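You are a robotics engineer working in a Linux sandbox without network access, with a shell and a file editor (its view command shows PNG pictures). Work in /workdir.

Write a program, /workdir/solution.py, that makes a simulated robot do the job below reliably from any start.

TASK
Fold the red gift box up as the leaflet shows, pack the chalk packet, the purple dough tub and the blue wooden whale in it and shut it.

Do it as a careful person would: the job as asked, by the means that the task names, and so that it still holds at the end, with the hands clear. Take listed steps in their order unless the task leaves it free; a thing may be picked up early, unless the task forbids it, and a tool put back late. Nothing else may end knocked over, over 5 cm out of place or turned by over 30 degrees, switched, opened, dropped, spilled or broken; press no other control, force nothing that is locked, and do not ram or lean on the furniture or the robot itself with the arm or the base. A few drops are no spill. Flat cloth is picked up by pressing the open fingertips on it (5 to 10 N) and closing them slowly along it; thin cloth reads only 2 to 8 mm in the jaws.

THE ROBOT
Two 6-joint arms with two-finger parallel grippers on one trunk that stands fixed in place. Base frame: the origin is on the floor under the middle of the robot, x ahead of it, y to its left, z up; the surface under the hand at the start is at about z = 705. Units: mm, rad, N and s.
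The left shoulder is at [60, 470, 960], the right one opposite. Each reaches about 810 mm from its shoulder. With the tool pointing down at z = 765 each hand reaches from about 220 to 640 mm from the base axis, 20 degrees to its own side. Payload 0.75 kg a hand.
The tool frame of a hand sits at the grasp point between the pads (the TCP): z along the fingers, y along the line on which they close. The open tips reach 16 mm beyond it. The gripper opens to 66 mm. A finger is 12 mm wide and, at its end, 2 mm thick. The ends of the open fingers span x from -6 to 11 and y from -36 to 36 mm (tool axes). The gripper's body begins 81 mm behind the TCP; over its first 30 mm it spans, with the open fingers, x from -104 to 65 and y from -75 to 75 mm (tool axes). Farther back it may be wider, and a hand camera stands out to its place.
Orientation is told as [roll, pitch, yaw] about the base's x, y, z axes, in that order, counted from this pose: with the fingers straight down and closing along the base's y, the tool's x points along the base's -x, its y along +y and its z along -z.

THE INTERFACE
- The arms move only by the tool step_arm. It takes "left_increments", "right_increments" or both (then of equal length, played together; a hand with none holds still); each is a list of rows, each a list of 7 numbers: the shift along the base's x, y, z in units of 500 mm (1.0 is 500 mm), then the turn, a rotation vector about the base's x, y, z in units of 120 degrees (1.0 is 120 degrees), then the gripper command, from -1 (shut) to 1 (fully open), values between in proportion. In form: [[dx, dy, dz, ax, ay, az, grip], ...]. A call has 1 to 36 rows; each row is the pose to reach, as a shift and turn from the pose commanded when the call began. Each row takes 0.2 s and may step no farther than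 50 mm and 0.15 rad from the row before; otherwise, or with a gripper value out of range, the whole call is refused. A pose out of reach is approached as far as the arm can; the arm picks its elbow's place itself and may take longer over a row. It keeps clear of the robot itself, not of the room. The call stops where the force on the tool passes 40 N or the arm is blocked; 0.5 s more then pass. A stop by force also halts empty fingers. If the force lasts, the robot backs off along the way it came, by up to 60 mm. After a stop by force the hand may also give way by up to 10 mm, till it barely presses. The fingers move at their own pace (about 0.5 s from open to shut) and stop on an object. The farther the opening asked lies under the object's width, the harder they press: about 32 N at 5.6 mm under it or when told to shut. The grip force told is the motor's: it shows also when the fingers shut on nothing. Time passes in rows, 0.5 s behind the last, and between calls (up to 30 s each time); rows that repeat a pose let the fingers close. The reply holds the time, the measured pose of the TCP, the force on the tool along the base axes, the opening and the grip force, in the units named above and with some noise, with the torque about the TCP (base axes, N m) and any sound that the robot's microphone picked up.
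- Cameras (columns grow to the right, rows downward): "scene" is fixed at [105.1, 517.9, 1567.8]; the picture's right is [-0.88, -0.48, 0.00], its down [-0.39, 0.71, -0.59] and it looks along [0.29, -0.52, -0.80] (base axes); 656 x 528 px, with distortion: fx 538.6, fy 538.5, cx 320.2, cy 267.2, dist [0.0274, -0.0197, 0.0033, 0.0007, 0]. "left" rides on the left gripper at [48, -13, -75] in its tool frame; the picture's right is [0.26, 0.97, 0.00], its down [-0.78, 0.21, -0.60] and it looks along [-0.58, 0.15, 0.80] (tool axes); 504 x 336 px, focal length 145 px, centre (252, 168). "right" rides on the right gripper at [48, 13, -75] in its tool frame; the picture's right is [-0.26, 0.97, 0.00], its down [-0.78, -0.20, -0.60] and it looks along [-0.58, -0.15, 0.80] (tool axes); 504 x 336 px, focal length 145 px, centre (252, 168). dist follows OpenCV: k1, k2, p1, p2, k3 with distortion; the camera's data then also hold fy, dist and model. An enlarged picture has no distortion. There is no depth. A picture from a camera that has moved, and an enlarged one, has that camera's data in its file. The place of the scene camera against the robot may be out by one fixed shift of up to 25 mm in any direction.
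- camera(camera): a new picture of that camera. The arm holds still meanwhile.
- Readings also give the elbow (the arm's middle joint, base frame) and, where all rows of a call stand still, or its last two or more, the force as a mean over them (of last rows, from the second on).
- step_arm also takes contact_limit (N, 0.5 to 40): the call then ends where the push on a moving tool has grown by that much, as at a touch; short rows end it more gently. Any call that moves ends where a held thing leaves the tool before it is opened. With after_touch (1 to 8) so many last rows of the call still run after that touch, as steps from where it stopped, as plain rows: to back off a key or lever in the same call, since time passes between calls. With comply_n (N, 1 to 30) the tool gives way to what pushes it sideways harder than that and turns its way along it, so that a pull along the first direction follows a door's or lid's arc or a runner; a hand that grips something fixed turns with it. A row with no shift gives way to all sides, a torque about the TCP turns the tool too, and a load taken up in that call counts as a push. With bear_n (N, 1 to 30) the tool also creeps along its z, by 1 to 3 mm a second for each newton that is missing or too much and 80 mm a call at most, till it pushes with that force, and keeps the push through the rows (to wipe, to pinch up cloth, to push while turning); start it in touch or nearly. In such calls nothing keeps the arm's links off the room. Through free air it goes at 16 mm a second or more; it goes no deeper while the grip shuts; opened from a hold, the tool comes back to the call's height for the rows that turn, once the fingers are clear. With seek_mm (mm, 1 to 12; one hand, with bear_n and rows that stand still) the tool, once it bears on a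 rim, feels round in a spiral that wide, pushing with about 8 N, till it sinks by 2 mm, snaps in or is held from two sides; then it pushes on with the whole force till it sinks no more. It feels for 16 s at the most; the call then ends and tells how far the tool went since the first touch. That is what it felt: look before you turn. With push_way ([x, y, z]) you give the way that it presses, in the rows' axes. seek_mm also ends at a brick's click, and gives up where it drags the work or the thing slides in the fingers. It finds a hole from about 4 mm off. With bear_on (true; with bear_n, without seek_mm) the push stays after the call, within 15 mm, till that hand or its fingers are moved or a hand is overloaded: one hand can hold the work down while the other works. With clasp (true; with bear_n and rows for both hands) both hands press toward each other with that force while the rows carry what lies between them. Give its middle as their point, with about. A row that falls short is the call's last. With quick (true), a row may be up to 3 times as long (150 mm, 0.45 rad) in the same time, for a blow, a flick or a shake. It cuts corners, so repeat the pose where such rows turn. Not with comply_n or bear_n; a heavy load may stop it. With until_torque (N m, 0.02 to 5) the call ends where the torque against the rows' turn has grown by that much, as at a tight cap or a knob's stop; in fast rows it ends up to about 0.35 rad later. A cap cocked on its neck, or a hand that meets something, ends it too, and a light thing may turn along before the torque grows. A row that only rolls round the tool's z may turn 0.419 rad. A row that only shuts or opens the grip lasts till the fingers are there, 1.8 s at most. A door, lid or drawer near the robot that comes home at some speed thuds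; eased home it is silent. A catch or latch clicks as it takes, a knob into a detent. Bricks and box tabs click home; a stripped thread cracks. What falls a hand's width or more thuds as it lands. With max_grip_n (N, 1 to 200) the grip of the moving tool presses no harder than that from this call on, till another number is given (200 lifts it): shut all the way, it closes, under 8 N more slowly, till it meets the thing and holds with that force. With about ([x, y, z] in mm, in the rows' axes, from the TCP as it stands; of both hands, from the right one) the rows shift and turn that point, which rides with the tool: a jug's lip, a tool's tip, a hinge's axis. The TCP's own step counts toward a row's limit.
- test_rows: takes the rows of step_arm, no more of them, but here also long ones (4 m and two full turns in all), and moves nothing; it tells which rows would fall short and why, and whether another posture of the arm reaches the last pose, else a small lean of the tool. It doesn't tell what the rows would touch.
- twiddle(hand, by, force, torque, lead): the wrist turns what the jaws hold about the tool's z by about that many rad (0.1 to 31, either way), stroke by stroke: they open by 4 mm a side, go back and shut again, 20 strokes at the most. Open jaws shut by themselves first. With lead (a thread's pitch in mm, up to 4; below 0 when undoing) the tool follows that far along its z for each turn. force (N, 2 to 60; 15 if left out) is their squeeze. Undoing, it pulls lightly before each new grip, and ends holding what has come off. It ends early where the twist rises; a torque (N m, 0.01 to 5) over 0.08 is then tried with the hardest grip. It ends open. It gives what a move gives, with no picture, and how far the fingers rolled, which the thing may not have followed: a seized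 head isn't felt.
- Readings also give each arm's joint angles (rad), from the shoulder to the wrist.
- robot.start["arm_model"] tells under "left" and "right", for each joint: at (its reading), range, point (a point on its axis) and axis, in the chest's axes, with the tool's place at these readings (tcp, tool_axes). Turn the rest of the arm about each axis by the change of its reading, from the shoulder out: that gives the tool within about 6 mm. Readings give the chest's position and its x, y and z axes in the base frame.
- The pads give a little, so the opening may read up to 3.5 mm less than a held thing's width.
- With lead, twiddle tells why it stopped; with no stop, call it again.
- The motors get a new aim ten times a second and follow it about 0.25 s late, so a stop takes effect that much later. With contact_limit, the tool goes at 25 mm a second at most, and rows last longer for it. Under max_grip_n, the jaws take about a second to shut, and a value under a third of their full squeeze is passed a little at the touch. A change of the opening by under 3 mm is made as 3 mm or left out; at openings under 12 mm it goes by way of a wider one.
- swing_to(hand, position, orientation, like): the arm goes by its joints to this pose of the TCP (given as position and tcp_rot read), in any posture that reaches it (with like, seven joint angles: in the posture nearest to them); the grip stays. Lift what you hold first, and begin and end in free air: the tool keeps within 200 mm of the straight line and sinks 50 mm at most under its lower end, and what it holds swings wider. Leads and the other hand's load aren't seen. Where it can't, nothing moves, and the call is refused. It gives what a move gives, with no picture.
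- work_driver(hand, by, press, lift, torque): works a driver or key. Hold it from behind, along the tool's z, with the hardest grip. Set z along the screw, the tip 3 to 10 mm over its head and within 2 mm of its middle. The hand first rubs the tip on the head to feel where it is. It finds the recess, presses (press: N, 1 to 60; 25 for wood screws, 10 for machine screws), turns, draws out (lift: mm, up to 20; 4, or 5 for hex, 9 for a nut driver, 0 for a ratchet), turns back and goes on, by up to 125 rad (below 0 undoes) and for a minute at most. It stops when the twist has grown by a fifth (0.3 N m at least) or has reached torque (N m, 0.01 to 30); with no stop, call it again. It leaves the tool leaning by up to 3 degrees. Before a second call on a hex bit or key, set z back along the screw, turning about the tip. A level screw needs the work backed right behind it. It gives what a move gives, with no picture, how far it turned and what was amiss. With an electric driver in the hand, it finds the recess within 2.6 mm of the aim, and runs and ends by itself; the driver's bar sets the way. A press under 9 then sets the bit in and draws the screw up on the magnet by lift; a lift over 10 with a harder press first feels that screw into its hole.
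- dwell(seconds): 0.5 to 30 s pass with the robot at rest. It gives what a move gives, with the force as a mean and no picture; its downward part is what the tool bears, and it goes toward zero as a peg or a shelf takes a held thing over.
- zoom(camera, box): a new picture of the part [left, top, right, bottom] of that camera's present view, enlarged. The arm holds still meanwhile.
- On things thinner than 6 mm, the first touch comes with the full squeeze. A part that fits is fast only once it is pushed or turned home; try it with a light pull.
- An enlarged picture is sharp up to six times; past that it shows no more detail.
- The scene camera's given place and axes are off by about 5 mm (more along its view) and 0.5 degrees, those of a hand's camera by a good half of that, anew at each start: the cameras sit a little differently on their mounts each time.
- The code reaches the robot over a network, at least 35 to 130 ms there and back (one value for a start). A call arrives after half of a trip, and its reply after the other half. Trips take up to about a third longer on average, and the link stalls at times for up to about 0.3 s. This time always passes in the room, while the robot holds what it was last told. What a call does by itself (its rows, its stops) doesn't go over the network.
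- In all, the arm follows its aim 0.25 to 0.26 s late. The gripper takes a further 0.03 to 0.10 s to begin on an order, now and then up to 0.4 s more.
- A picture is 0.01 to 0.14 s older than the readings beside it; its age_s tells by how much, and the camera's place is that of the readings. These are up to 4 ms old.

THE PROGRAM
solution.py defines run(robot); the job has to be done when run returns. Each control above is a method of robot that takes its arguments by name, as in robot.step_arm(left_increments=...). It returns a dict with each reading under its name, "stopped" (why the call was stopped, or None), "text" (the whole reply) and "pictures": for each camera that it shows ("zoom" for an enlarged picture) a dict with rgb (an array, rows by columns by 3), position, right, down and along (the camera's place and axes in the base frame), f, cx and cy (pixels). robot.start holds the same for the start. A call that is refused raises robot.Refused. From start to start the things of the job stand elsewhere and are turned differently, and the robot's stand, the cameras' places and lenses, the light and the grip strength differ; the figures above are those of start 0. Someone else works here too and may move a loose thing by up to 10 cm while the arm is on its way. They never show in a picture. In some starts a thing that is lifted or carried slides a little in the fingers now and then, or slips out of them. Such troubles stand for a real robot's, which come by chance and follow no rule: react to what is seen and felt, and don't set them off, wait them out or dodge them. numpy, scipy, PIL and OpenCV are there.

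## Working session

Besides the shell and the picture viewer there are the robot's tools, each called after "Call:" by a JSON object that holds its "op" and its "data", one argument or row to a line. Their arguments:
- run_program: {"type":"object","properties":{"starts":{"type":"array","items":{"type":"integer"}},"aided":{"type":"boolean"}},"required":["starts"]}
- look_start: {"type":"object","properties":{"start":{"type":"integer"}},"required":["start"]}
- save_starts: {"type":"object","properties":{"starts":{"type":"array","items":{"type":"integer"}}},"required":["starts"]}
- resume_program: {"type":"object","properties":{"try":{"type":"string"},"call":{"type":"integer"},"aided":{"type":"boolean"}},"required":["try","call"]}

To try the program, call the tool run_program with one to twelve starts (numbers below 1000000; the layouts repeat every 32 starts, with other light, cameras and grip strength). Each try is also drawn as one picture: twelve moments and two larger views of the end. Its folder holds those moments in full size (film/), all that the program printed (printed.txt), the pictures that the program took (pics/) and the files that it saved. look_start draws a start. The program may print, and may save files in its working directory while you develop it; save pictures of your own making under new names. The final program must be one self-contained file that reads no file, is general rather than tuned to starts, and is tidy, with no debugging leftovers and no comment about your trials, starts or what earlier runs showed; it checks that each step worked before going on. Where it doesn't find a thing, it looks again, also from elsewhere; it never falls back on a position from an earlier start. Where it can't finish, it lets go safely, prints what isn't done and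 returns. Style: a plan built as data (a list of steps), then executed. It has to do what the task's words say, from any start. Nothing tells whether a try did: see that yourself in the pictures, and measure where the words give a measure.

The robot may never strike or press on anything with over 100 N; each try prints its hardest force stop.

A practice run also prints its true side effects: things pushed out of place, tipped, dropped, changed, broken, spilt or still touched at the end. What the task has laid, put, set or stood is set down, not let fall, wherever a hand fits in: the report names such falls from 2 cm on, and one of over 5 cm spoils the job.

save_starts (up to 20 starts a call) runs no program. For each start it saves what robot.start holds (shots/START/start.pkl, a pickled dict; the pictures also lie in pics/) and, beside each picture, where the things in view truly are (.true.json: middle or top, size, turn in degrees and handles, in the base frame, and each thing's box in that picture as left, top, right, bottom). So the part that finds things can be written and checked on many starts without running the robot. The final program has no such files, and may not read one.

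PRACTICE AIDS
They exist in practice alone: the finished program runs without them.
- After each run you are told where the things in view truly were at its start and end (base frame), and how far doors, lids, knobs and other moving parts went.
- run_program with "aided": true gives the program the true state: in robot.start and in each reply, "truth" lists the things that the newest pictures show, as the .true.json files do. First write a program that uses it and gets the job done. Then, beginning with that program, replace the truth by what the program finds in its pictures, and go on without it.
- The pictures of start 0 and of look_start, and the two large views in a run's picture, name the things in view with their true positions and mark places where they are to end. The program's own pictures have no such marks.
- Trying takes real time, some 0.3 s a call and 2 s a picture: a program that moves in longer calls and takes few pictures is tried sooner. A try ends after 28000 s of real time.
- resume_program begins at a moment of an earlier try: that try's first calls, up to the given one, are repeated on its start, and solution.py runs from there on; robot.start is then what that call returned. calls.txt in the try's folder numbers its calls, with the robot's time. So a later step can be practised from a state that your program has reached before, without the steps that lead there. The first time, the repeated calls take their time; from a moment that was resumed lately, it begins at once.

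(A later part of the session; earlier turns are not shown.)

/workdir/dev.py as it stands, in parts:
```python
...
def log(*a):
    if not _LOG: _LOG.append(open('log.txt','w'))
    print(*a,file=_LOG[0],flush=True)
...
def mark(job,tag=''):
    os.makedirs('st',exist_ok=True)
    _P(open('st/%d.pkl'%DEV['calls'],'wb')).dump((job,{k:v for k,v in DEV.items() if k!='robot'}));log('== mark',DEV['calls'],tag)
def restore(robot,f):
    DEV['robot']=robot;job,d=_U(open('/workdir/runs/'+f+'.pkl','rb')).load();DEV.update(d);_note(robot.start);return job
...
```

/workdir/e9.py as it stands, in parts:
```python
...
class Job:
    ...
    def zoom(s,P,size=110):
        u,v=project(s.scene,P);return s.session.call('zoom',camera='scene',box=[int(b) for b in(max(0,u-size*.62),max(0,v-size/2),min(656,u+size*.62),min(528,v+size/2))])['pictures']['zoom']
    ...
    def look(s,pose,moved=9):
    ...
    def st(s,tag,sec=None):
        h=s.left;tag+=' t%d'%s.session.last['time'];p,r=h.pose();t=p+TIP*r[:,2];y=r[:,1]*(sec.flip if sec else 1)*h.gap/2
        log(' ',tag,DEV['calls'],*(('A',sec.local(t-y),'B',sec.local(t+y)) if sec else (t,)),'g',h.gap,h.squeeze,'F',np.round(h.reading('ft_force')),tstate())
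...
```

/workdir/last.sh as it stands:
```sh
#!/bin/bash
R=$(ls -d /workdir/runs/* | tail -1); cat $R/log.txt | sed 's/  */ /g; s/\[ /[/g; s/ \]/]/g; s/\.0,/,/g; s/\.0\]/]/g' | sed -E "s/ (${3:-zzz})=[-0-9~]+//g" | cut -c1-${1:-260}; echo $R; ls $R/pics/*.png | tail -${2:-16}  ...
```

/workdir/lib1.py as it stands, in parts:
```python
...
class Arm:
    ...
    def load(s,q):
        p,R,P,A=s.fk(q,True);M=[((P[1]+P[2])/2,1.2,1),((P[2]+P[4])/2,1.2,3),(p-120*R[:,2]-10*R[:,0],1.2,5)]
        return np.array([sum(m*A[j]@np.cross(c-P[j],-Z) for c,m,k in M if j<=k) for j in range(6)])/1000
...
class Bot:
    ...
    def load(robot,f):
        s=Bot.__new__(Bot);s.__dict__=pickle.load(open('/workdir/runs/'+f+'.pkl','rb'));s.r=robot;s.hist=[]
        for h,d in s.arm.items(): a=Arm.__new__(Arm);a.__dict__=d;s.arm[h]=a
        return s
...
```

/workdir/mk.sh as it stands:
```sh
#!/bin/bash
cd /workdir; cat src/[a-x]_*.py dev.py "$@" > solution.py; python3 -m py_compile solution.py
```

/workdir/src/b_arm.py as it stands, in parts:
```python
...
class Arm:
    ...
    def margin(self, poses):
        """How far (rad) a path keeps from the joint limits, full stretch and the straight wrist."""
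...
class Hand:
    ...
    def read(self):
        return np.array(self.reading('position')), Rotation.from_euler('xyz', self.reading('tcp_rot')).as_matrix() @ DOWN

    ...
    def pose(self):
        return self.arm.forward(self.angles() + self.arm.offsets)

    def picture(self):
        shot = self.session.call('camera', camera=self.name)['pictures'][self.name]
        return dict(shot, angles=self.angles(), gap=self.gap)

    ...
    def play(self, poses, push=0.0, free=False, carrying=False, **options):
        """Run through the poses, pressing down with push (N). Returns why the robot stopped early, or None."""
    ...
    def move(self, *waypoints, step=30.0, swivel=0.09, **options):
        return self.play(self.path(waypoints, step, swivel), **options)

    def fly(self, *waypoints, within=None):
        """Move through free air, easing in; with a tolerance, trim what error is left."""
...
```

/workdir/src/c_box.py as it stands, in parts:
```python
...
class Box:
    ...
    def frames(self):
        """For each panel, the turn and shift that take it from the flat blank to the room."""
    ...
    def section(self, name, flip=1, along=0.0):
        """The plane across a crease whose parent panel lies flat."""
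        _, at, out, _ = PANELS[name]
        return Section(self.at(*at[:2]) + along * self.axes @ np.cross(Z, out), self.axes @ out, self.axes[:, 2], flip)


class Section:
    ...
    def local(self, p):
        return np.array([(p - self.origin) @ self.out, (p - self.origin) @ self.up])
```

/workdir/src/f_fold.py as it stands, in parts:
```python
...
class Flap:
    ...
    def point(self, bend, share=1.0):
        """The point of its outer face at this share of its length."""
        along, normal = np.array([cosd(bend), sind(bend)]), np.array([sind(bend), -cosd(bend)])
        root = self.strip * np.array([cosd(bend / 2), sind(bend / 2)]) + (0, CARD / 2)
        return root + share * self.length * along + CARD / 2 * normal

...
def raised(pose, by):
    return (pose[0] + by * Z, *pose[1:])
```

```bash
cd /workdir; cat dev.py e9.py r.py off.py
```

```text
# ---- development harness
import pickle, os, sys
np.set_printoptions(precision=1,suppress=True,linewidth=200)
_LOG=[]
def log(*a):
    if not _LOG: _LOG.append(open('log.txt','w'))
    print(*a,file=_LOG[0],flush=True)
class _P(pickle.Pickler):
    def persistent_id(s,o):
        if isinstance(o,type) and o.__module__==Session.__module__: return o.__name__
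        if o is DEV.get('robot',0): return 'ROBOT'
class _U(pickle.Unpickler):
    def persistent_load(s,n): return DEV['robot'] if n=='ROBOT' else globals()[n]
DEV={'truth':{},'fresh':set(),'calls':0,'npic':0}
def _note(r):
    if r.get('truth'): DEV['fresh']=set()
    for t in r.get('truth',[]) or []:
        k=t['name'].replace('red gift box','').strip() or 'box';DEV['truth'][k]=t;DEV['fresh'].add(k)
def _call(s,name,**kw):
    r=getattr(s.robot,name)(**kw);DEV['calls']+=1;_note(r)
    if 'left_position' in r:
        s.last={k:v for k,v in r.items() if k not in('pictures','truth')}
        extra=[l for l in r['text'].split('\n') if not l.startswith(('time','left','right','chest','stopped','truth')) and l.strip()]
        st=r['stopped'] and r['stopped'].replace('the force on the tool ','').split('(the read')[0].replace('the commanded pose is now the measured one','C=M').replace('(left hand): ','').replace('stopped in ','')
        if extra or (st and 'as much as' not in st): log('  call',DEV['calls'],name,st,extra)
    return r
Session.call=_call
def mark(job,tag=''):
    os.makedirs('st',exist_ok=True)
    _P(open('st/%d.pkl'%DEV['calls'],'wb')).dump((job,{k:v for k,v in DEV.items() if k!='robot'}));log('== mark',DEV['calls'],tag)
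def restore(robot,f):
    DEV['robot']=robot;job,d=_U(open('/workdir/runs/'+f+'.pkl','rb')).load();DEV.update(d);_note(robot.start);return job
def begin(robot): DEV['robot']=robot;_note(robot.start)
def truebox():
    truth=DEV['truth'];b=truth['box'];c=np.array(b['centre'])
    M={'back wall':(0,76.6),'front wall':(0,-76.6),'right side':(91.5,0),'left side':(-91.5,0)}
    F={'lid':(0,127.6),'lid flap':(0,270.7),'right lid wing':(87,199.3),'left lid wing':(-87,199.3)}
    if all(abs(truth[k]['now'])<2 for k in('lid','back wall') if k in truth): M.update(F)
    A=[(0,0)];B=[c[:2]]
    for k,v in M.items():
        if k in DEV['fresh']: A+=[v];B+=[truth[k]['pivot'][:2]]
    A=np.array(A)@[1,1j];B=np.array(B)@[1,1j]
    r=np.sum((B-B.mean())*np.conj(A-A.mean()))+5000*np.exp(1j*np.radians(b['yaw']));r/=abs(r);t=B.mean()-r*A.mean()
    return Box([t.real,t.imag,705],turn(Z,np.degrees(np.angle(r))),{k:truth[k]['now'] for k in PANELS if k in truth})
def short(k): return ''.join(w[0] for w in k.split())
def tstate():
    T=DEV['truth'];b=T['box']
    return ' '.join('%s=%.0f'%(short(k),t['now']) for k,t in sorted(T.items()) if k in PANELS and k in DEV['fresh'] and abs(t['now'])>0.9)+' @%d,%d,%d y%d t%d'%(*b['centre'],b['yaw'],b['tilt'])+('' if 'box' in DEV['fresh'] else ' STALE')
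def keep(pic,extra=None):
    os.makedirs('looks',exist_ok=True)
    t=truebox() if 'box' in DEV['truth'] else None
    pickle.dump(dict(pic=pic,truth=t and t.__dict__,fresh=set(DEV['fresh']),raw=dict(DEV['truth']),extra=extra),open('looks/%03d.pkl'%DEV['calls'],'wb'))
GRIP=11
class Job:
    def __init__(s,robot):
        s.session=Session(robot);s.left=Hand(s.session,'left');s.right=Hand(s.session,'right');s.bent={};s.lift=0
        s.scene={k:v for k,v in robot.start['pictures']['scene'].items() if k!='rgb'}
    def zoom(s,P,size=110):
        u,v=project(s.scene,P);return s.session.call('zoom',camera='scene',box=[int(b) for b in(max(0,u-size*.62),max(0,v-size/2),min(656,u+size*.62),min(528,v+size/2))])['pictures']['zoom']
    def calibrate(s,poses):
        h=s.left;arm=h.arm;seen=[];spread=np.radians([1.5,1.5,1.5,2,2.5,2]);pics=[]
        for k,(dx,dy,z,yaw,ld,l) in enumerate(poses):
            h.fly((s.box.origin+[dx,dy,z],tool(yaw,ld,l)));pic=h.picture();keep(pic);pics.append(pic)
            if k==0: arm.mount=find_mount(arm,pics)
            b,_,q=fit_box(s.box,[arm.camera(pic)],[15,15,10,3,3,3] if k<1 else [8,8,5,2,2,2],{})
            p,r=h.pose();seen.append((pic['angles'],(p-b.origin)@b.axes,b.axes.T@r))
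            def misfit(x):
                out=[x[:6]/spread];R=turn(Z,x[8]);T=np.array([x[6],x[7],705])
                for a,p,r in seen:
                    P,S=arm.forward(a+x[:6]);out+=[(T+R@p-P)/1.5,log_rot(R@r@S.T)/.006]
                return np.concatenate(out)
            r=least_squares(misfit,np.r_[arm.offsets,s.box.origin[:2],heading(s.box.axes[:,0])],loss='soft_l1');x=r.x
            arm.offsets=x[:6];s.box=Box([x[6],x[7],705],turn(Z,x[8]));h.goal=(*h.pose(),OPEN)
        log('cal',np.degrees(x[:6]),arm.mount[:3],x[6:],np.abs(r.fun[6:]).mean().round(2),tstate())
    def look(s,pose,moved=9):
        h=s.left;p=np.r_[pose[0][:2],s.box.origin[2]+125]
        a,r,_=h.goal;tip=a+TIP*r[:,2];up=exp_rot(np.cross(r[:,2],-Z)/np.sinc(math.acos(min(1,-r[2,2]))/np.pi))@r
        if a[2]<p[2]-15 or r[2,2]>-.97: h.move((np.r_[tip[:2],max(a[2],p[2])],up,OPEN))
        h.swing(p,pose[1]);pic=h.picture();keep(pic,dict(box=s.box.__dict__,bent=dict(s.bent),off=h.arm.offsets,mount=h.arm.mount))
        s.box.bends.update({k:v for k,v in truebox().bends.items() if k in DEV['fresh']})
        T=truebox();prior=Box(T.origin+(13,-1,0),T.axes,s.box.bends);moved=4
        s.box,doubt,q=fit_box(prior,[h.arm.camera(pic)],[moved,moved,2.5,.4,.4,moved/3],s.bent)
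        s.bent={k:max(2,v) for k,v in doubt.items()};T=truebox()
        log('look',DEV['calls'],'%.2f'%q,s.box.origin-T.origin,'%.1f'%np.degrees(log_rot(s.box.axes@T.axes.T))[2],*['%s=%.0f~%.0f'%(short(k),s.box.bends[k],v) for k,v in doubt.items()],'|',tstate())
        assert q>.2
        if np.linalg.norm(s.box.origin-T.origin-(13,-1.5,0))>2.5: s.box=Box(T.origin+(13,-1.5,0),T.axes,s.box.bends)
        s.box.bends.update({k:T.bends[k] for k in s.bent if k in DEV['fresh']})
    def st(s,tag,sec=None):
        h=s.left;tag+=' t%d'%s.session.last['time'];p,r=h.pose();t=p+TIP*r[:,2];y=r[:,1]*(sec.flip if sec else 1)*h.gap/2
        log(' ',tag,DEV['calls'],*(('A',sec.local(t-y),'B',sec.local(t+y)) if sec else (t,)),'g',h.gap,h.squeeze,'F',np.round(h.reading('ft_force')),tstate())
    def plant(s,pose,grip=8,flip=0):
        h=s.left
        out=pose[1][:,1]*flip
        h.fly(raised((pose[0]+out*14,*pose[1:]),68),raised(pose,4),within=1.2)
        e=h.pose()[0]-raised(pose,4)[0]
        if np.abs(e).max()>2: log('  plant',e)
        h.play([raised(pose,d) for d in(2,.5,0,0,0,0)],[0,0,0,5,11,14],max_grip_n=grip);log('  F',np.round(h.reading('ft_force')))
    def bear(s,P,f=19): return s.left.play(P,f-3,bear_n=f,push_way=[0,0,-1])
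    def total(s,name): return s.box.bends[name]+(s.box.bends['inner wall'] if name=='wall top' else 0)
    def pinch(s,name,most,flap=None,inmost=-23,along=0):
        h=s.left;flap=flap or Flap(panel_length(name))
        def plan(flip):
            sec=s.box.section(name,flip,along);bend=s.total(name)+(1 if name=='front wall' else 0)
            a,c=flap.course(bend,most,inmost);r0=-2.4 if bend<5 else SQUARE
            g=flap.jaw_gap(bend,SQUARE,a);n=2+int((OPEN-g)/8)
            P=[sec.pose(a,CARD,r0,OPEN)]*2+[(*sec.pose(a,CARD,r0,max(g,v))[:2],v) for v in [*np.linspace(OPEN,g-8,n+1)[1:],g-8,g-8]]
            for b,r in c[1:]+c[-1:]*2: g=max(CARD,flap.jaw_gap(b,r,a));P+=[(*sec.pose(a,CARD,r,g)[:2],max(0,g-8))]
            return sec,a,c,P
        flip=max((1,-1),key=lambda f:h.arm.margin(plan(f)[3]))
        s.look(plan(flip)[3][0]);sec,a,c,P=plan(flip)
        log(' pinch',name,round(a,1),np.array(c[-1]),'margin %.2f'%h.arm.margin(P))
        s.plant(P[0],11 if c[0][0]<5 else DEV.get('grip',8),flip)
        if DEV.get('pics'): s.zoom(sec.origin,50);s.st('planted',sec)
        s.bear(P,DEV.get('push',19))
        if DEV.get('hold'): s.st('pre',sec);s.session.call('dwell',seconds=DEV['hold'])
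        if DEV.get('pics'): s.zoom(sec.origin,50)
        s.st('end',sec)
        s.release(sec)
        n=1+(name=='wall top')
        for k in([name,'inner wall'][:n]): s.box.bends[k]=set_after(c[-1][0]/n);s.bent[k]=10
        return c[-1][0]
    def release(s,sec):
        h=s.left;flip=sec.flip;g=h.gap;here=h.pose();roll=math.degrees(math.asin(flip*here[1][2,1]))
        e0,h0=sec.local(here[0]+TIP*here[1][:,2]-here[1][:,1]*flip*g/2)
        gs=np.linspace(g,OPEN,2+int((OPEN-g)/9));rs=np.linspace(roll,max(roll,15),len(gs))
        h.play([(*sec.pose(e0,h0+3,r,v)[:2],w) for r,v,w in zip([roll,roll,*rs,rs[-1]],[g,g,*gs,OPEN],[h.goal[2]]*3+[*gs])]);s.st('open',sec)
        h.move(raised(h.goal,65))
    def root(s):
        h=s.left;flip=max((1,-1),key=lambda f:h.arm.margin([s.box.section('wall top',f).pose(-18,3,r,30) for r in(0,20,47)]))
        s.look(s.box.section('wall top',flip).pose(-18,3,0,66));sec=s.box.section('wall top',flip)
        r,t=s.box.frames()['inner wall'];E=sec.local(r@[0,-185,0]+t);a=E[0]-OPEN+3.5;log(' root',E,a)
        s.plant(sec.pose(a,3,SQUARE,66),14,flip);G=8.3-a
        P=[sec.pose(a,3,r,g) for r,g in zip([-1.5,-1.5,0,4,8,10,10,8,5,2,0,-1.5,-1.5,-1.5],[66,66,*np.linspace(62,G,10),G,G])]
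        P+=[(*sec.pose(a,3,r,g)[:2],max(0,g-8)) for r,g in zip([-1.5,-1.5,*np.linspace(0,44,14),44,44],[G,G,*np.linspace(G-1,G-9,14),G-9,G-9])]
        s.bear(P,28);s.st('end',sec);s.release(sec)
    def rollin(s):
        h=s.left
        def plan(flip):
            sec=s.box.section('front wall',flip);r,t=s.box.frames()['inner wall']
            E=sec.local(r@[0,-185,0]+t);T=E+(11.7,-5.7)
            W=[(T+(12,25),30,66),(T+(6,9),30,66),(T,30,66),((0,72),20,66),((-18,62),-20,66),((-24,59),-22,46),((-49,56),-22,46),((-54.4,51),-21,46),
               ((-62,39.5),-12,43),((-60,26.5),-3,37),((-55,17),0,29),((-50,14),0,23),((-44,14.5),-6,16),((-38,15),-12,9)]
            return sec,[sec.pose(*p,r,g) for p,r,g in W]
        flip=max((1,-1),key=lambda f:h.arm.margin(plan(f)[1]))
        s.look(s.box.section('front wall',flip).pose(-30,0,0,66));sec,P=plan(flip);s.sec=sec
        h.fly(raised(P[0],20),P[0],P[1],within=1.5)
        h.move(*P[2:9],step=4,swivel=.05,max_grip_n=60)
        for p in P[9:]:
            h.move(p,step=3,swivel=.05);s.zoom(sec.point(-20,30),130);s.st('p',sec)
        h.move((None,None,0),(None,),(None,));s.zoom(sec.point(-20,30),130);s.st('p',sec);mark(s,'squeezed')
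        h.move((*sec.pose(-38,12,3,9)[:2],0),(None,),step=2,swivel=.05);s.zoom(sec.point(-20,30),130);s.st('p',sec)
        h.move((None,None,45),(None,),(None,),(None,));s.zoom(sec.point(-20,30),130);s.st('p',sec)
    def ear(s,name,most=135):
        h=s.left;plan=lambda f:ear_poses(s.box,name,f,most)
        flip=max((1,-1),key=lambda f:h.arm.margin(plan(f)))
        s.look(plan(flip)[0]);P=plan(flip);log(' ear',name,'margin %.2f'%h.arm.margin(P))
        s.plant(P[0],8,flip)
        s.bear(h.path([P[0],P[0],*P,(None,None,P[-1][2]-4),(None,)],swivel=.08),14);s.st('end')
        if DEV.get('pics'): s.zoom(P[-1][0])
        d=h.pose()[0]-P[-1][0]+4*Z
        h.move((P[-1][0]+d,),(None,),*[(p[0]+d,*p[1:]) for p in P[:6:-1]],swivel=.12);s.st('back')
        h.move(raised(h.goal,70));s.box.bends[name]=set_after(most);s.bent[name]=12
def setup(robot):
    begin(robot);j=Job(robot);h=j.left
    j.right.swing(np.array([330,-350,1000.]),DOWN)
    c=DEV['truth']['box']['centre'];h.swing(np.array([c[0],c[1],900.]),DOWN)
    h.picture();j.box=truebox()
    j.calibrate([(0,0,190,0,0,0),(-30,40,130,60,90,20),(40,40,120,100,0,10),(30,-40,110,20,180,20),(0,-20,110,-50,100,30),(-40,40,100,-90,-60,10),(-30,0,80,-20,0,25)])
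    mark(j,'cal');return j
def run(robot):
    s=restore(robot,'042_start21/st/230');h=s.left
    s.rollin();mark(s,'done')
import pickle,glob,sys,time
for f in sorted(glob.glob('/workdir/src/[a-x]_*.py')): exec(open(f).read())
np.set_printoptions(precision=1,suppress=True,linewidth=200)
log=print
def ld(f): return pickle.load(open(f,'rb'))
def start(s): return ld(f'/workdir/shots/{s}/start.pkl')
def save(f,im): cv2.imwrite(f,np.ascontiguousarray(im[...,::-1]) if im.ndim==3 else im)
def gam(im,g=1.6): return (255*(im/255.)**(1/g)).astype('u1')
def grid(ims,cols):
    H=max(i.shape[0] for i in ims);W=max(i.shape[1] for i in ims);out=np.zeros((H*((len(ims)+cols-1)//cols),W*cols,3),'u1')
    for k,i in enumerate(ims): out[k//cols*H:k//cols*H+i.shape[0],k%cols*W:k%cols*W+i.shape[1]]=i
    return out
def overlay(box,cam,k=2):
    im=cv2.resize(gam(cam['rgb']),None,fx=k,fy=k,interpolation=cv2.INTER_CUBIC)
    P,pan,p,n=silhouette(box,cam)
    if len(p):
        off=card_edges(dict(cam,red=redness(cam['rgb'])),p,n,np.full(len(p),3.))
        for u,o in zip(p*k,off): cv2.circle(im,tuple(int(v) for v in u),1,(0,255,0) if abs(o)<1 else (255,255,0) if o==o else (0,0,255),-1)
    return im
def tb(l): d=l['truth'];return Box(d['origin'],d['axes'],d['bends'])
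```

```bash
cd /workdir; ./last.sh 220 20; echo; ls runs | tail -8; cat mont.py; python3 - <<'E'
import json,glob
f=sorted(glob.glob('/workdir/shots/21/pics/*scene*.true.json'))[0]
for t in json.load(open(f)):
    if 'gift' in t['name']: print({k:v for k,v in t.items() if k not in('box',)})
E
```

```text
look 233 0.64 [12.9 -2.6 -0.8] -0.3 rs=83~3 ls=87~2 rfe=78~5 lfe=85~2 lbe=68~2 rbe=76~9 wt=46~2 iw=33~2 fw=43~2 | fw=45 iw=33 lbe=68 lfe=84 ls=87 rbe=76 rfe=79 rs=82 @428,362,706 y-180 t0
 call 239 step_arm row 4 passed its limit at 49 N ['stops so far: 1, the hardest at 49 N']
 p t532 240 A [-64. 48.8] B [-12.1 41.4] g 52.4 0.8 F [0. -0. 4.] fw=83 iw=56 lbe=68 lfe=89 ls=86 rbe=76 rfe=113 rs=92 wt=56 @437,335,706 y-180 t0
 call 241 step_arm row 9 passed its limit at 46 N ['stops so far: 2, the hardest at 49 N']
 p t534 242 A [-59.7 44.3] B [-20.3 42.2] g 39.5 1.4 F [1. -0. -0.] fw=83 iw=69 lbe=68 lfe=89 ls=87 rbe=76 rfe=89 rs=87 wt=54 @436,334,707 y180 t0
 call 243 step_arm None ['stops so far: 2, the hardest at 49 N']
 p t537 244 A [-50.3 24.] B [-27.3 23.8] g 23.0 1.9 F [-1. 0. 4.] fw=88 iw=79 lbe=68 lfe=90 ls=88 rbe=76 rfe=90 rs=88 wt=80 @438,331,706 y179 t0
 call 245 step_arm row 3 the held thing left the tool; C=M ['stops so far: 2, the hardest at 49 N']
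 p t539 246 A [-44. 22.4] B [-29.8 20.8] g 14.3 19.0 F [1. -0. 2.] fw=89 iw=94 lbe=68 lfe=90 ls=88 rbe=76 rfe=90 rs=88 wt=76 @436,330,706 y180 t0
 call 247 step_arm None ['stops so far: 2, the hardest at 49 N']
 p t541 248 A [-40.8 23.5] B [-27.4 20.6] g 13.7 21.5 F [0. -1. 9.] bw=-1 fw=89 iw=98 lbe=68 lfe=90 ls=88 rbe=76 rfe=90 rs=88 wt=74 @435,332,710 y179 t3
 call 249 step_arm None ['stops so far: 2, the hardest at 49 N']
 p t542 250 A [-40.7 23.4] B [-27.3 20.5] g 13.7 21.3 F [-2. -0. 8.] bw=-1 fw=89 iw=98 lbe=68 lfe=90 ls=88 rbe=76 rfe=90 rs=88 wt=74 @435,332,710 y179 t3
== mark 250 squeezed
 call 251 step_arm None ['stops so far: 2, the hardest at 49 N']
 p t544 252 A [-41.1 19.7] B [-27.4 20.4] g 13.7 21.6 F [-5. 1. 8.] fw=90 iw=102 lbe=68 lfe=90 ls=88 rbe=76 rfe=91 rs=88 wt=70 @435,332,706 y180 t0
 call 253 step_arm None ['stops so far: 2, the hardest at 49 N']
 p t546 254 A [-58.3 16.] B [-13.2 18.4] g 45.1 0.7 F [0. -1. 1.] fw=84 iw=69 lbe=68 lfe=89 ls=88 rbe=76 rfe=89 rs=88 wt=59 @434,342,706 y180 t0
== mark 254 done
/workdir/runs/043_start21
282_left 290_zoom 292_zoom 294_zoom 296_zoom 298_zoom 300_zoom 302_zoom 304_zoom 
036_start21
037_start21
038_start21
039_start21
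040_start21
041_start21
042_start21
043_start21
import sys
from PIL import Image, ImageDraw
def mont(out,files,cols=2,scale=1.0,gain=1.0):
    ims=[Image.open(f).convert('RGB') for f in files]
    W=int(max(i.width for i in ims)*scale);H=int(max(i.height for i in ims)*scale)
    rows=(len(ims)+cols-1)//cols
    m=Image.new('RGB',(W*cols,H*rows))
    for k,(i,f) in enumerate(zip(ims,files)):
        i=i.resize((int(i.width*scale),int(i.height*scale)),Image.LANCZOS).point(lambda v:min(255,int(255*(v/255)**(1/gain))))
        ImageDraw.Draw(i).text((3,3),f.split('/')[-1],fill=(255,255,0))
        m.paste(i,((k%cols)*W,(k//cols)*H))
    m.save(out)
if __name__=='__main__':
    mont(sys.argv[1],sys.argv[5:],int(sys.argv[2]),float(sys.argv[3]),float(sys.argv[4]))Traceback (most recent call last):
  File "<stdin>", line 4, in <module>
TypeError: string indices must be integers, not 'str'
```

```bash
cd /workdir; python3 - <<'E'
import json,glob
f=sorted(glob.glob('/workdir/shots/21/pics/*scene*.true.json'))[0]
d=json.load(open(f))
print(d.keys())
L=[v for v in d.values() if isinstance(v,list)][0]
for t in L:
    if 'gift' in t['name'] and any(k in t['name'] for k in('inner','wall top','front wall','flap')) or t['name']=='red gift box': print({k:v for k,v in t.items() if k not in('box',)})
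E
python3 mont.py v/m.png 3 0.7 1.6 runs/043_start21/pics/{294,296,298,300,302,304}_zoom.png; ls v | head -80
```

```text
dict_keys(['time_s', 'things'])
{'name': 'red gift box', 'centre': [464.0, 389.0, 706.0], 'size': [183.0, 153.0, 3.0], 'yaw': 176.0, 'tilt': 0, 'foot_top_z': [705.0, 708.0]}
{'name': 'red gift box lid flap', 'centre': [444.0, 98.0, 706.0], 'handles': [[443.0, 84.0, 706.0]], 'moves': 'turns', 'axis': [-1.0, 0.07, 0.0], 'pivot': [446.0, 119.0, 706.0], 'now': 0.0, 'shut_open': [90.0, 0.0]}
a.png
b.png
f0.png
f1.png
f10.png
f11.png
f12.png
f13.png
f14.png
f15.png
f16.png
f17.png
f18.png
f19.png
f2.png
f3.png
f4.png
f5.png
f6.png
f7.png
f8.png
f9.png
m.png
m0.png
m1.png
```

View /workdir/v/m.png

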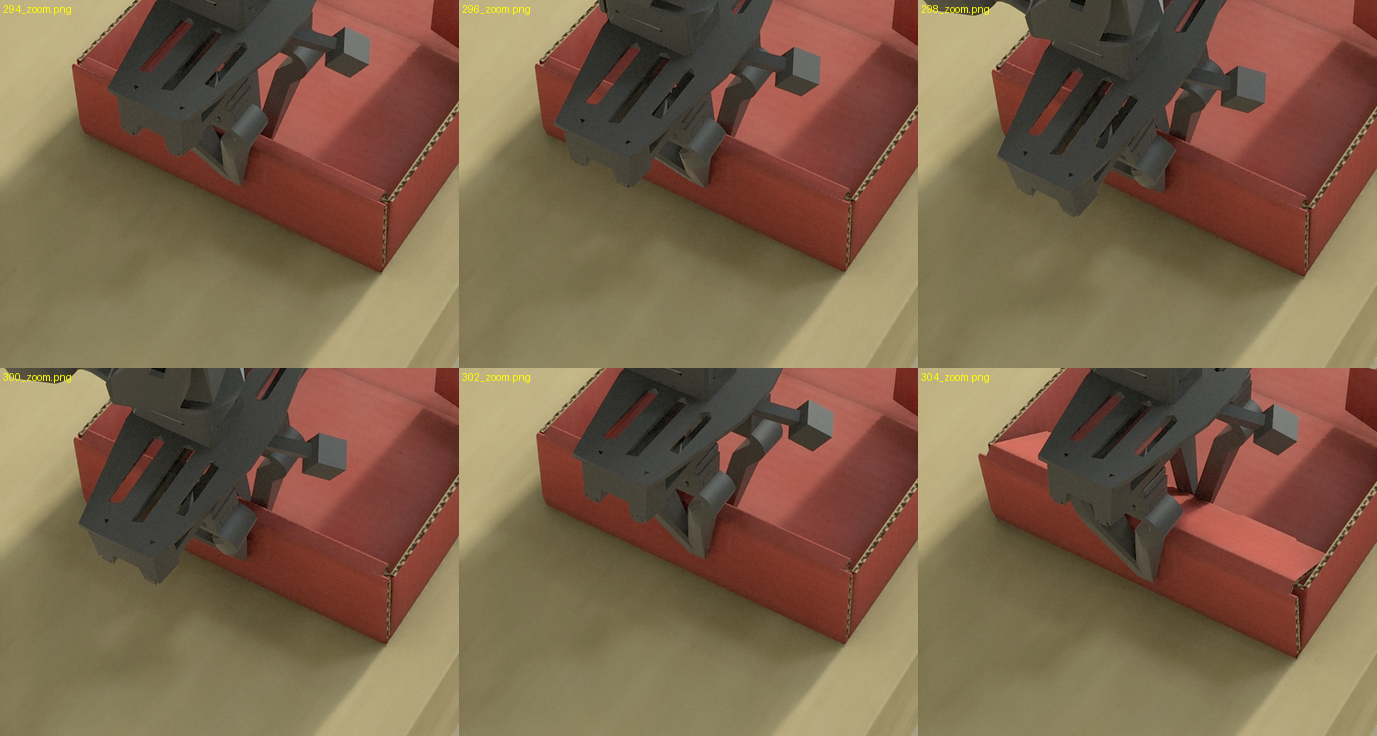

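```bash
cd /workdir; sed -i "s/'chest','stopped','truth'))/'chest','stopped','truth','stops so far'))/" dev.py
cat > r.py <<'E'
def run(robot):
    s=restore(robot,'043_start21/st/254');h=s.left;flip=s.sec.flip
    h.move((None,None,66),(None,),(None,));h.move(raised(h.goal,70))
    s.box.bends['front wall']=84
    s.look(s.box.section('front wall',flip).pose(-45,0,0,66));sec=s.box.section('front wall',flip);s.sec=sec
    r,t=s.box.frames()['inner wall'];log(sec.local(r@[0,-185,0]+t))
    h.fly(sec.pose(-56,70,0,66),sec.pose(-56,25,0,66),within=1.5);s.st('p',sec);mark(s,'astride')
    W=[(-50,25),(-43,16),(-36,10),(-28,6),(-20,5),(-12,5)]
    for e,z in W:
        h.move(sec.pose(e,z,0,2-e),step=2,max_grip_n=200);s.st('p',sec)
    h.move((None,None,0),(None,),(None,));s.zoom(sec.point(-20,30),130);s.st('p',sec);mark(s,'squeezed')
    h.move((*sec.pose(-8,4,8,10)[:2],0),(None,),step=2,swivel=.05);s.st('p',sec)
    h.move((*sec.pose(-8,4,0,10)[:2],0),(None,),step=2,swivel=.05);s.st('p',sec)
    h.move((None,None,45),(None,),(None,),(None,));s.zoom(sec.point(-20,30),130);s.st('p',sec);mark(s,'done')
E
./mk.sh e9.py r.py
```

```text
(no output)
```

Call:
{"op": "resume_program", "data": {
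  "try": "043_start21",
  "call": 254,
  "aided": true
}}

```text
start 21: the program ran to its end; ended at 570 s after 20 calls; force stops 2, the hardest at 49 N; side effects: gift box front is still touched; picture: runs/044_start21/film.png
truly, at the start (base frame, mm): red gift box middle [464.0, 389.0, 706.0], turned 176.0 degrees; chalk packet middle [569.0, -102.0, 720.0], turned -81.0 degrees; red gift box inside top [464.0, 388.0, 708.0], turned 176.0 degrees; purple dough tub middle [484.0, -118.0, 725.0], turned -86.0 degrees; blue wooden whale middle [400.0, -109.0, 720.0], turned -94.0 degrees; tray of presents middle [483.0, -108.0, 712.0], turned -86.0 degrees; red gift box lid middle [451.0, 191.0, 706.0], turned to 0.0 degrees (shut 90.0, open 0.0); red gift box right lid wing middle [344.0, 195.0, 706.0], turned to 0.0 degrees (shut 90.0, open 0.0); red gift box back wall middle [457.0, 287.0, 706.0], turned to -0.0 degrees (shut 90.0, open 0.0); red gift box lid flap middle [444.0, 98.0, 706.0], turned to 0.0 degrees (shut 90.0, open 0.0); red gift box right back ear middle [341.0, 296.0, 706.0], turned to 0.0 degrees (shut 90.0, open 0.0); red gift box left lid wing middle [557.0, 180.0, 706.0], turned to 0.0 degrees (shut 90.0, open 0.0); red gift box left back ear middle [574.0, 280.0, 706.0], turned to 0.0 degrees (shut 90.0, open 0.0); red gift box right side middle [348.0, 397.0, 706.0], turned to 0.0 degrees (shut 90.0, open 0.0); middle birch drawer middle [481.0, -178.0, 591.0], slid to 0.0 (shut 0.0, open 304.0); blue cylinder block middle [708.0, -93.0, 724.0], turned -73.0 degrees
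truly, at the end (base frame, mm): red gift box middle [447.0, 292.0, 707.0], turned -180.0 degrees; chalk packet middle [569.0, -102.0, 720.0], turned -81.0 degrees; red gift box inside top [447.0, 290.0, 708.0], turned -180.0 degrees; purple dough tub middle [484.0, -118.0, 725.0], turned -86.0 degrees; blue wooden whale middle [400.0, -109.0, 720.0], turned -94.0 degrees; red gift box front wall middle [446.0, 393.0, 712.0], turned to 12.8 degrees (shut 90.0, open 0.0); red gift box wall top middle [446.0, 420.0, 721.0], turned to 48.3 degrees (shut 90.0, open 0.0); red gift box inner wall middle [446.0, 414.0, 748.0], turned to 45.3 degrees (shut 90.0, open 0.0); red gift box right front ear middle [378.0, 372.0, 736.0], turned to 75.0 degrees (shut 90.0, open 0.0); red gift box left front ear middle [515.0, 375.0, 737.0], turned to 70.1 degrees (shut 90.0, open 0.0); red gift box right side middle [351.0, 291.0, 732.0], turned to 81.0 degrees (shut 90.0, open 0.0); red gift box left side middle [543.0, 292.0, 732.0], turned to 78.8 degrees (shut 90.0, open 0.0); red gift box right back ear middle [379.0, 211.0, 737.0], turned to 75.6 degrees (shut 90.0, open 0.0); red gift box left back ear middle [518.0, 208.0, 737.0], turned to 68.2 degrees (shut 90.0, open 0.0); left birch drawer middle [481.0, 244.0, 591.0], slid to 0.0 (shut 0.0, open 304.0); red gift box back wall middle [447.0, 189.0, 707.0], turned to -0.5 degrees (shut 90.0, open 0.0)
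truly, parts that move: red gift box lid turns from 90 (shut) to 0 (open) degrees: 0 at the start, -0.2 to 0.3 on the way, 0.1 at the end; red gift box right lid wing turns from 90 (shut) to 0 (open) degrees: 0 at the start, 0 to 0.4 on the way, 0.4 at the end; red gift box back wall turns from 90 (shut) to 0 (open) degrees: -0 at the start, -1.2 to 0.1 on the way, -0.5 at the end; red gift box lid flap turns from 90 (shut) to 0 (open) degrees: 0 at the start, 0 to 0 on the way, 0 at the end; red gift box right back ear turns from 90 (shut) to 0 (open) degrees: 0 at the start, 0 to 75.8 on the way, 75.6 at the end; red gift box left lid wing turns from 90 (shut) to 0 (open) degrees: 0 at the start, 0 to 0 on the way, 0 at the end; red gift box left back ear turns from 90 (shut) to 0 (open) degrees: 0 at the start, 0 to 68.4 on the way, 68.2 at the end; red gift box right side turns from 90 (shut) to 0 (open) degrees: 0 at the start, 0 to 92.2 on the way, 81 at the end
```

```bash
cd /workdir; ./last.sh 220 5 'lbe|rbe'
```

```text
look 259 0.73 [12.6 -0.1 -0.4] -0.4 rs=81~3 ls=88~1 rfe=79~5 lfe=84~2 wt=50~2 iw=56~2 fw=50~1 | fw=49 iw=57 ls=88 rfe=80 rs=81 wt=49 @434,327,707 y180 t0
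[-12.1 69.9]
 p t554 262 A [-53.4 22.6] B [12.7 22.8] g 66.1 0.0 F [0. 1. -1.] fw=29 iw=57 ls=82 rfe=75 rs=82 wt=49 @447,287,707 y-176 t0
== mark 262 astride
 p t556 263 A [-50.3 24.9] B [1.8 24.7] g 52.1 0.5 F [-0. 1. -0.] fw=32 iw=57 ls=82 rfe=75 rs=82 wt=49 @448,285,707 y-176 t0
 p t557 264 A [-41.9 17.] B [4. 17.] g 45.9 0.0 F [0. -0. 1.] fw=32 iw=57 ls=82 rfe=75 rs=82 wt=49 @448,284,707 y-176 t0
 p t559 265 A [-33.6 10.7] B [3.6 10.7] g 37.2 0.5 F [0. -1. 3.] fw=28 iw=57 ls=82 rfe=75 rs=82 wt=49 @448,285,707 y-176 t0
 p t561 266 A [-31.8 10.6] B [1.5 10.6] g 33.3 6.7 F [-3. -1. 15.] fw=29 iw=57 ls=82 rfe=75 rs=82 wt=54 @449,286,707 y-177 t0
 p t562 267 A [-31.7 10.8] B [0.8 10.6] g 32.5 22.5 F [-2. -3. 19.] fw=29 iw=52 ls=81 rfe=75 rs=82 wt=57 @449,286,707 y-177 t0
 p t563 268 A [-31.2 11.1] B [0.7 10.7] g 31.9 23.5 F [-2. -5. 15.] fw=30 iw=51 ls=81 rfe=75 rs=82 wt=57 @449,286,707 y-177 t0
 p t564 270 A [-31.1 11.3] B [0.8 10.8] g 31.9 23.5 F [-1. -5. 18.] fw=30 iw=51 lfe=70 ls=81 rfe=75 rs=82 wt=57 @449,286,707 y-177 t0
== mark 270 squeezed
 p t566 271 A [-31.7 12.8] B [-0.6 16.8] g 31.4 22.4 F [-8. -5. 23.] fw=38 iw=50 lfe=72 ls=79 rfe=75 rs=81 wt=57 @449,286,707 y-177 t0
 p t568 272 A [-24.6 13.7] B [2.8 13.4] g 27.4 23.7 F [1. -2. 13.] bw=-1 fw=34 iw=45 lfe=70 ls=79 rfe=75 rs=81 wt=54 @447,290,707 y-180 t1
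 p t569 274 A [-25.1 7.] B [20.3 7.] g 45.4 0.1 F [3. -1. 4.] fw=13 iw=45 lfe=70 ls=79 rfe=75 rs=81 wt=48 @447,292,707 y-180 t0
== mark 274 done
/workdir/runs/044_start21
306_zoom 311_left 322_zoom 327_zoom 
```

```bash
cd /workdir; cat > r.py <<'E'
def run(robot):
    s=restore(robot,'042_start21/st/230');h=s.left
    def plan(flip):
        sec=s.box.section('front wall',flip);r,t=s.box.frames()['inner wall']
        E=sec.local(r@[0,-185,0]+t);T=E+(11.7,-5.7)
        W=[(T+(12,25),30,66),(T+(6,9),30,66),(T,30,66),((0,73),20,66),((-18,63),-20,66),((-24,60),-22,46),((-49,57),-22,46),((-54.4,52.4),-21,45),
           ((-61.3,42),-12,42),((-57.4,30),-3,38)]
        return sec,[sec.pose(*p,r,g) for p,r,g in W]
    flip=max((1,-1),key=lambda f:h.arm.margin(plan(f)[1]))
    s.look(s.box.section('front wall',flip).pose(-30,0,0,66));sec,P=plan(flip);s.sec=sec
    h.fly(raised(P[0],20),P[0],P[1],within=1.5)
    for p in P[2:]:
        h.move(p,step=4,swivel=.05,max_grip_n=200);s.st('p',sec)
    mark(s,'hooked')
    for e,z,g in [(-54,19,36),(-49,11,30),(-44,6,24),(-40,5,18)]:
        h.move(sec.pose(e,z,0,g),step=2);s.st('p',sec)
    mark(s,'low')
    h.move((None,None,0),(None,),(None,));s.zoom(sec.point(-20,30),130);s.st('p',sec);mark(s,'squeezed')
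    h.move((*sec.pose(-36,4,8,10)[:2],0),(None,),step=2,swivel=.05);s.st('p',sec)
    h.move((*sec.pose(-36,4,0,10)[:2],0),(None,),step=2,swivel=.05);s.st('p',sec);mark(s,'rolled')
    h.move((None,None,30),(None,),(None,),(None,));s.zoom(sec.point(-20,30),130);s.st('p',sec);mark(s,'done')
E
./mk.sh e9.py r.py
```

```text
(no output)
```

Call:
{"op": "resume_program", "data": {
  "try": "042_start21",
  "call": 230,
  "aided": true
}}

```text
start 21: the program ran to its end; ended at 549 s after 24 calls; force stops 0; side effects: none; picture: runs/045_start21/film.png
truly, at the start (base frame, mm): red gift box middle [464.0, 389.0, 706.0], turned 176.0 degrees; chalk packet middle [569.0, -102.0, 720.0], turned -81.0 degrees; red gift box inside top [464.0, 388.0, 708.0], turned 176.0 degrees; purple dough tub middle [484.0, -118.0, 725.0], turned -86.0 degrees; blue wooden whale middle [400.0, -109.0, 720.0], turned -94.0 degrees; tray of presents middle [483.0, -108.0, 712.0], turned -86.0 degrees; red gift box lid middle [451.0, 191.0, 706.0], turned to 0.0 degrees (shut 90.0, open 0.0); red gift box right lid wing middle [344.0, 195.0, 706.0], turned to 0.0 degrees (shut 90.0, open 0.0); red gift box back wall middle [457.0, 287.0, 706.0], turned to -0.0 degrees (shut 90.0, open 0.0); red gift box lid flap middle [444.0, 98.0, 706.0], turned to 0.0 degrees (shut 90.0, open 0.0); red gift box right back ear middle [341.0, 296.0, 706.0], turned to 0.0 degrees (shut 90.0, open 0.0); red gift box left lid wing middle [557.0, 180.0, 706.0], turned to 0.0 degrees (shut 90.0, open 0.0); red gift box left back ear middle [574.0, 280.0, 706.0], turned to 0.0 degrees (shut 90.0, open 0.0); red gift box right side middle [348.0, 397.0, 706.0], turned to 0.0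 degrees (shut 90.0, open 0.0); middle birch drawer middle [481.0, -178.0, 591.0], slid to 0.0 (shut 0.0, open 304.0); blue cylinder block middle [708.0, -93.0, 724.0], turned -73.0 degrees
truly, at the end (base frame, mm): red gift box middle [432.0, 334.0, 707.0], turned -180.0 degrees; chalk packet middle [569.0, -102.0, 720.0], turned -81.0 degrees; red gift box inside top [432.0, 333.0, 708.0], turned -180.0 degrees; purple dough tub middle [484.0, -118.0, 725.0], turned -86.0 degrees; blue wooden whale middle [400.0, -109.0, 720.0], turned -94.0 degrees; red gift box front wall middle [431.0, 411.0, 732.0], turned to 89.7 degrees (shut 90.0, open 0.0); red gift box inner wall middle [431.0, 404.0, 734.0], turned to 104.4 degrees (shut 90.0, open 0.0); red gift box wall top middle [431.0, 408.0, 758.0], turned to 74.5 degrees (shut 90.0, open 0.0); red gift box right front ear middle [369.0, 408.0, 733.0], turned to 89.6 degrees (shut 90.0, open 0.0); red gift box left front ear middle [494.0, 408.0, 732.0], turned to 89.6 degrees (shut 90.0, open 0.0); red gift box right side middle [339.0, 334.0, 732.0], turned to 88.5 degrees (shut 90.0, open 0.0); red gift box left side middle [523.0, 335.0, 732.0], turned to 89.4 degrees (shut 90.0, open 0.0); red gift box right back ear middle [367.0, 254.0, 733.0], turned to 75.6 degrees (shut 90.0, open 0.0); red gift box left back ear middle [497.0, 251.0, 732.0], turned to 68.2 degrees (shut 90.0, open 0.0); red gift box back wall middle [432.0, 232.0, 707.0], turned to -0.1 degrees (shut 90.0, open 0.0); left birch drawer middle [481.0, 244.0, 591.0], slid to 0.0 (shut 0.0, open 304.0)
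truly, parts that move: red gift box lid turns from 90 (shut) to 0 (open) degrees: 0 at the start, 0 to 0 on the way, -0 at the end; red gift box right lid wing turns from 90 (shut) to 0 (open) degrees: 0 at the start, 0 to 0.4 on the way, 0.4 at the end; red gift box back wall turns from 90 (shut) to 0 (open) degrees: -0 at the start, -0.6 to -0 on the way, -0.1 at the end; red gift box lid flap turns from 90 (shut) to 0 (open) degrees: 0 at the start, 0 to 0 on the way, 0 at the end; red gift box right back ear turns from 90 (shut) to 0 (open) degrees: 0 at the start, 0 to 75.8 on the way, 75.6 at the end; red gift box left lid wing turns from 90 (shut) to 0 (open) degrees: 0 at the start, 0 to 0 on the way, 0 at the end; red gift box left back ear turns from 90 (shut) to 0 (open) degrees: 0 at the start, 0 to 68.4 on the way, 68.2 at the end; red gift box right side turns from 90 (shut) to 0 (open) degrees: 0 at the start, 0 to 89.4 on the way, 88.5 at the end
```

```bash
cd /workdir; ./last.sh 220 5 'lbe|rbe'
```

```text
look 233 0.63 [13. -2.9 -0.9] -0.3 rs=83~3 ls=87~2 rfe=77~5 lfe=85~2 wt=46~2 iw=33~2 fw=42~2 | fw=45 iw=33 lfe=84 ls=87 rfe=79 rs=82 wt=46 @428,362,706 y-180 t0
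 p t522 237 A [20.8 81.8] B [78.2 114.7] g 66.1 0.1 F [-2. 1. 1.] fw=45 iw=34 lfe=84 ls=87 rfe=78 rs=82 wt=46 @428,362,706 y180 t0
 p t524 238 A [1.9 72.4] B [63.7 95.1] g 65.8 0.0 F [3. 0. -1.] fw=50 iw=40 lfe=85 ls=87 rfe=79 rs=80 wt=56 @427,361,707 y-180 t0
 p t528 239 A [-17.6 64.7] B [44.5 41.9] g 66.1 0.1 F [-5. 0. 5.] fw=61 iw=44 lfe=86 ls=86 rfe=92 rs=80 wt=61 @427,358,706 y-180 t0
 p t529 240 A [-22.2 61.6] B [21. 44.2] g 46.5 0.3 F [2. 1. 3.] fw=64 iw=47 lfe=86 ls=86 rfe=98 rs=84 wt=62 @429,357,706 y-180 t0
 p t531 241 A [-46.1 58.5] B [-2.7 41.] g 46.8 1.3 F [0. 1. 4.] fw=72 iw=46 lfe=87 ls=86 rfe=104 rs=86 wt=62 @429,345,706 y-180 t0
 p t533 242 A [-51. 55.] B [-9.5 39.] g 44.5 1.8 F [-2. 2. 5.] fw=75 iw=48 lfe=88 ls=87 rfe=105 rs=88 wt=62 @430,340,706 y-180 t0
 p t535 243 A [-58.8 43.7] B [-18.3 35.1] g 41.4 0.1 F [0. 0. 0.] fw=81 iw=53 lfe=89 ls=89 rfe=89 rs=89 wt=68 @432,336,706 y-180 t0
 p t536 244 A [-57.2 31.8] B [-20.9 29.9] g 36.4 0.2 F [-2. -0. 4.] fw=85 iw=65 lfe=89 ls=90 rfe=89 rs=89 wt=72 @431,336,706 y-180 t0
== mark 244 hooked
 p t538 245 A [-55.5 21.2] B [-19.1 21.1] g 36.4 0.5 F [-1. -1. 3.] fw=87 iw=63 lfe=89 ls=90 rfe=89 rs=89 wt=82 @431,337,706 y-180 t0
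 p t540 246 A [-47.6 13.] B [-17.6 13.1] g 30.0 0.9 F [-2. -1. 3.] fw=88 iw=66 lfe=90 ls=90 rfe=90 rs=89 wt=89 @431,341,707 y180 t0
 p t541 247 A [-44.2 11.6] B [-20.7 11.6] g 23.5 8.4 F [-5. 1. 14.] fw=89 iw=71 lfe=90 ls=90 rfe=90 rs=89 wt=91 @431,338,706 y180 t0
 p t543 248 A [-42.5 11.3] B [-21.5 11.2] g 21.0 12.9 F [-6. -0. 16.] fw=89 iw=80 lfe=90 ls=90 rfe=90 rs=89 wt=85 @432,337,706 y180 t0
== mark 248 low
 p t544 250 A [-41.1 11.2] B [-22.1 11.1] g 19.0 18.4 F [-4. 1. 14.] fw=89 iw=86 lfe=90 ls=90 rfe=90 rs=89 wt=81 @432,337,706 y180 t0
== mark 250 squeezed
 p t546 251 A [-38.3 9.3] B [-20.5 11.7] g 17.9 15.3 F [-1. 2. 7.] fw=90 iw=98 lfe=90 ls=90 rfe=91 rs=88 wt=72 @432,337,706 y180 t0
 p t547 252 A [-34. 8.7] B [-25.6 8.7] g 8.4 22.0 F [4. -1. 2.] fw=90 iw=108 lfe=90 ls=89 rfe=90 rs=88 wt=72 @432,334,707 y-180 t0
== mark 252 rolled
 p t549 254 A [-45.2 4.9] B [-15. 4.9] g 30.2 0.0 F [-2. 0. 0.] fw=90 iw=104 lfe=90 ls=89 rfe=90 rs=88 wt=74 @432,334,707 y-180 t0
== mark 254 done
/workdir/runs/045_start21
283_left 301_zoom 305_zoom 
```

```bash
cd /workdir; grep -a -o -i ".\{60\}click.\{60\}" runs/045_start21/st/25*.pkl runs/045_start21/*.txt | head; tail -8 runs/045_start21/calls.txt | cut -c1-200; python3 - <<'E'
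import pickletools
for n in(252,):
  for op,a,_ in pickletools.genops(open(f'/workdir/runs/045_start21/st/{n}.pkl','rb')):
    if isinstance(a,str) and 'time:' in a: print(a)
E
python3 mont.py v/m.png 2 0.9 1.6 runs/045_start21/pics/{301,305}_zoom.png
```

```text
247 541.8 s step_arm
248 543.2 s step_arm
249 544.5 s step_arm
250 544.6 s zoom
251 546.1 s step_arm
252 547.6 s step_arm
253 549.0 s step_arm
254 549.1 s zoom
time: 547.6
left_position: [431.1, 409.7, 727.7]
left_tcp_rot: [0.023, 0.047, 0.023]
left_ft_force: [3.6, -1.0, 2.3]
left_wrist_torque: [0.08, -0.06, -0.04]
left_finger_gap: 8.4
left_gripper_force: 22.0
left_joint angles: [0.168, 0.595, 0.0, 1.95, -0.021, 0.649, 0.206]
left_elbow: [274.0, 434.0, 1175.0]
right_position: [328.0, -350.5, 993.9]
right_tcp_rot: [-0.005, 0.011, -0.002]
right_ft_force: [-1.2, 0.2, -0.3]
right_wrist_torque: [-0.01, 0.01, 0.0]
right_finger_gap: 66.1
right_gripper_force: 0.1
right_joint angles: [0.419, -0.182, 0.0, 1.993, 0.0, 1.342, 0.419]
right_elbow: [63.9, -467.9, 1266.1]
left joints allow a turn about the tool's z of: [3.142, -2.793]
chest position: [-0.0, -0.0, 960.0]
chest axes: [[1.0, 0.0, 0.0], [0.0, 1.0, 0.0001], [0.0, -0.0001, 1.0]]
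```

View /workdir/v/m.png

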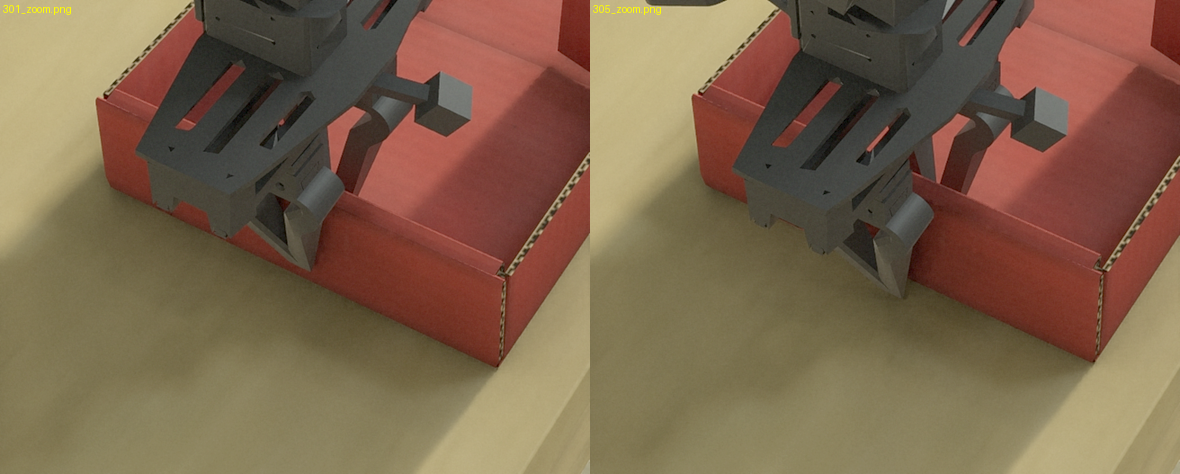

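```bash
cd /workdir; python3 - <<'E'
import re
s=open('dev.py').read()
s=s.replace("""if not l.startswith(('time','left','right','chest','stopped','truth','stops so far')) and l.strip()]""","""if not re.match(r'(time|(left|right)(_position|_tcp_rot|_ft_force|_wrist_torque|_finger_gap|_gripper_force|_joint|_elbow| joints)|chest|stopped|truth|stops so far)',l) and l.strip()]""")
open('dev.py','w').write(s)
E
cat > r.py <<'E'
def run(robot):
    s=restore(robot,'045_start21/st/254');h=s.left;flip=s.sec.flip
    log(list(robot.start))
    h.move(raised(h.goal,70))
    s.box.bends.update({'front wall':90,'wall top':75,'inner wall':104})
    s.look(s.box.section('front wall',flip).pose(-45,0,0,66));sec=s.box.section('front wall',flip);s.sec=sec;mark(s,'looked')
    for along in (0,50,-50):
        sec=s.box.section('front wall',flip,along)
        h.fly(sec.pose(-5,70,0,0,0),sec.pose(-5,60,0,0,0),within=1.5);s.st('p',sec)
        h.play([sec.pose(-5,z,0,0,0) for z in(58,56,55,55,55)],[0,0,4,8,10]);s.st('p',sec)
        for f in(15,28):
            h.play([h.goal]*8,10,bear_n=f,push_way=[0,0,-1]);s.st('p',sec)
        if along==0: s.zoom(sec.point(-20,30),130)
        h.move(sec.pose(-5,70,0,0,0));s.st('up',sec)
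    h.move(raised(h.goal,60));h.picture();mark(s,'done')
E
./mk.sh e9.py r.py
```

```text
(no output)
```

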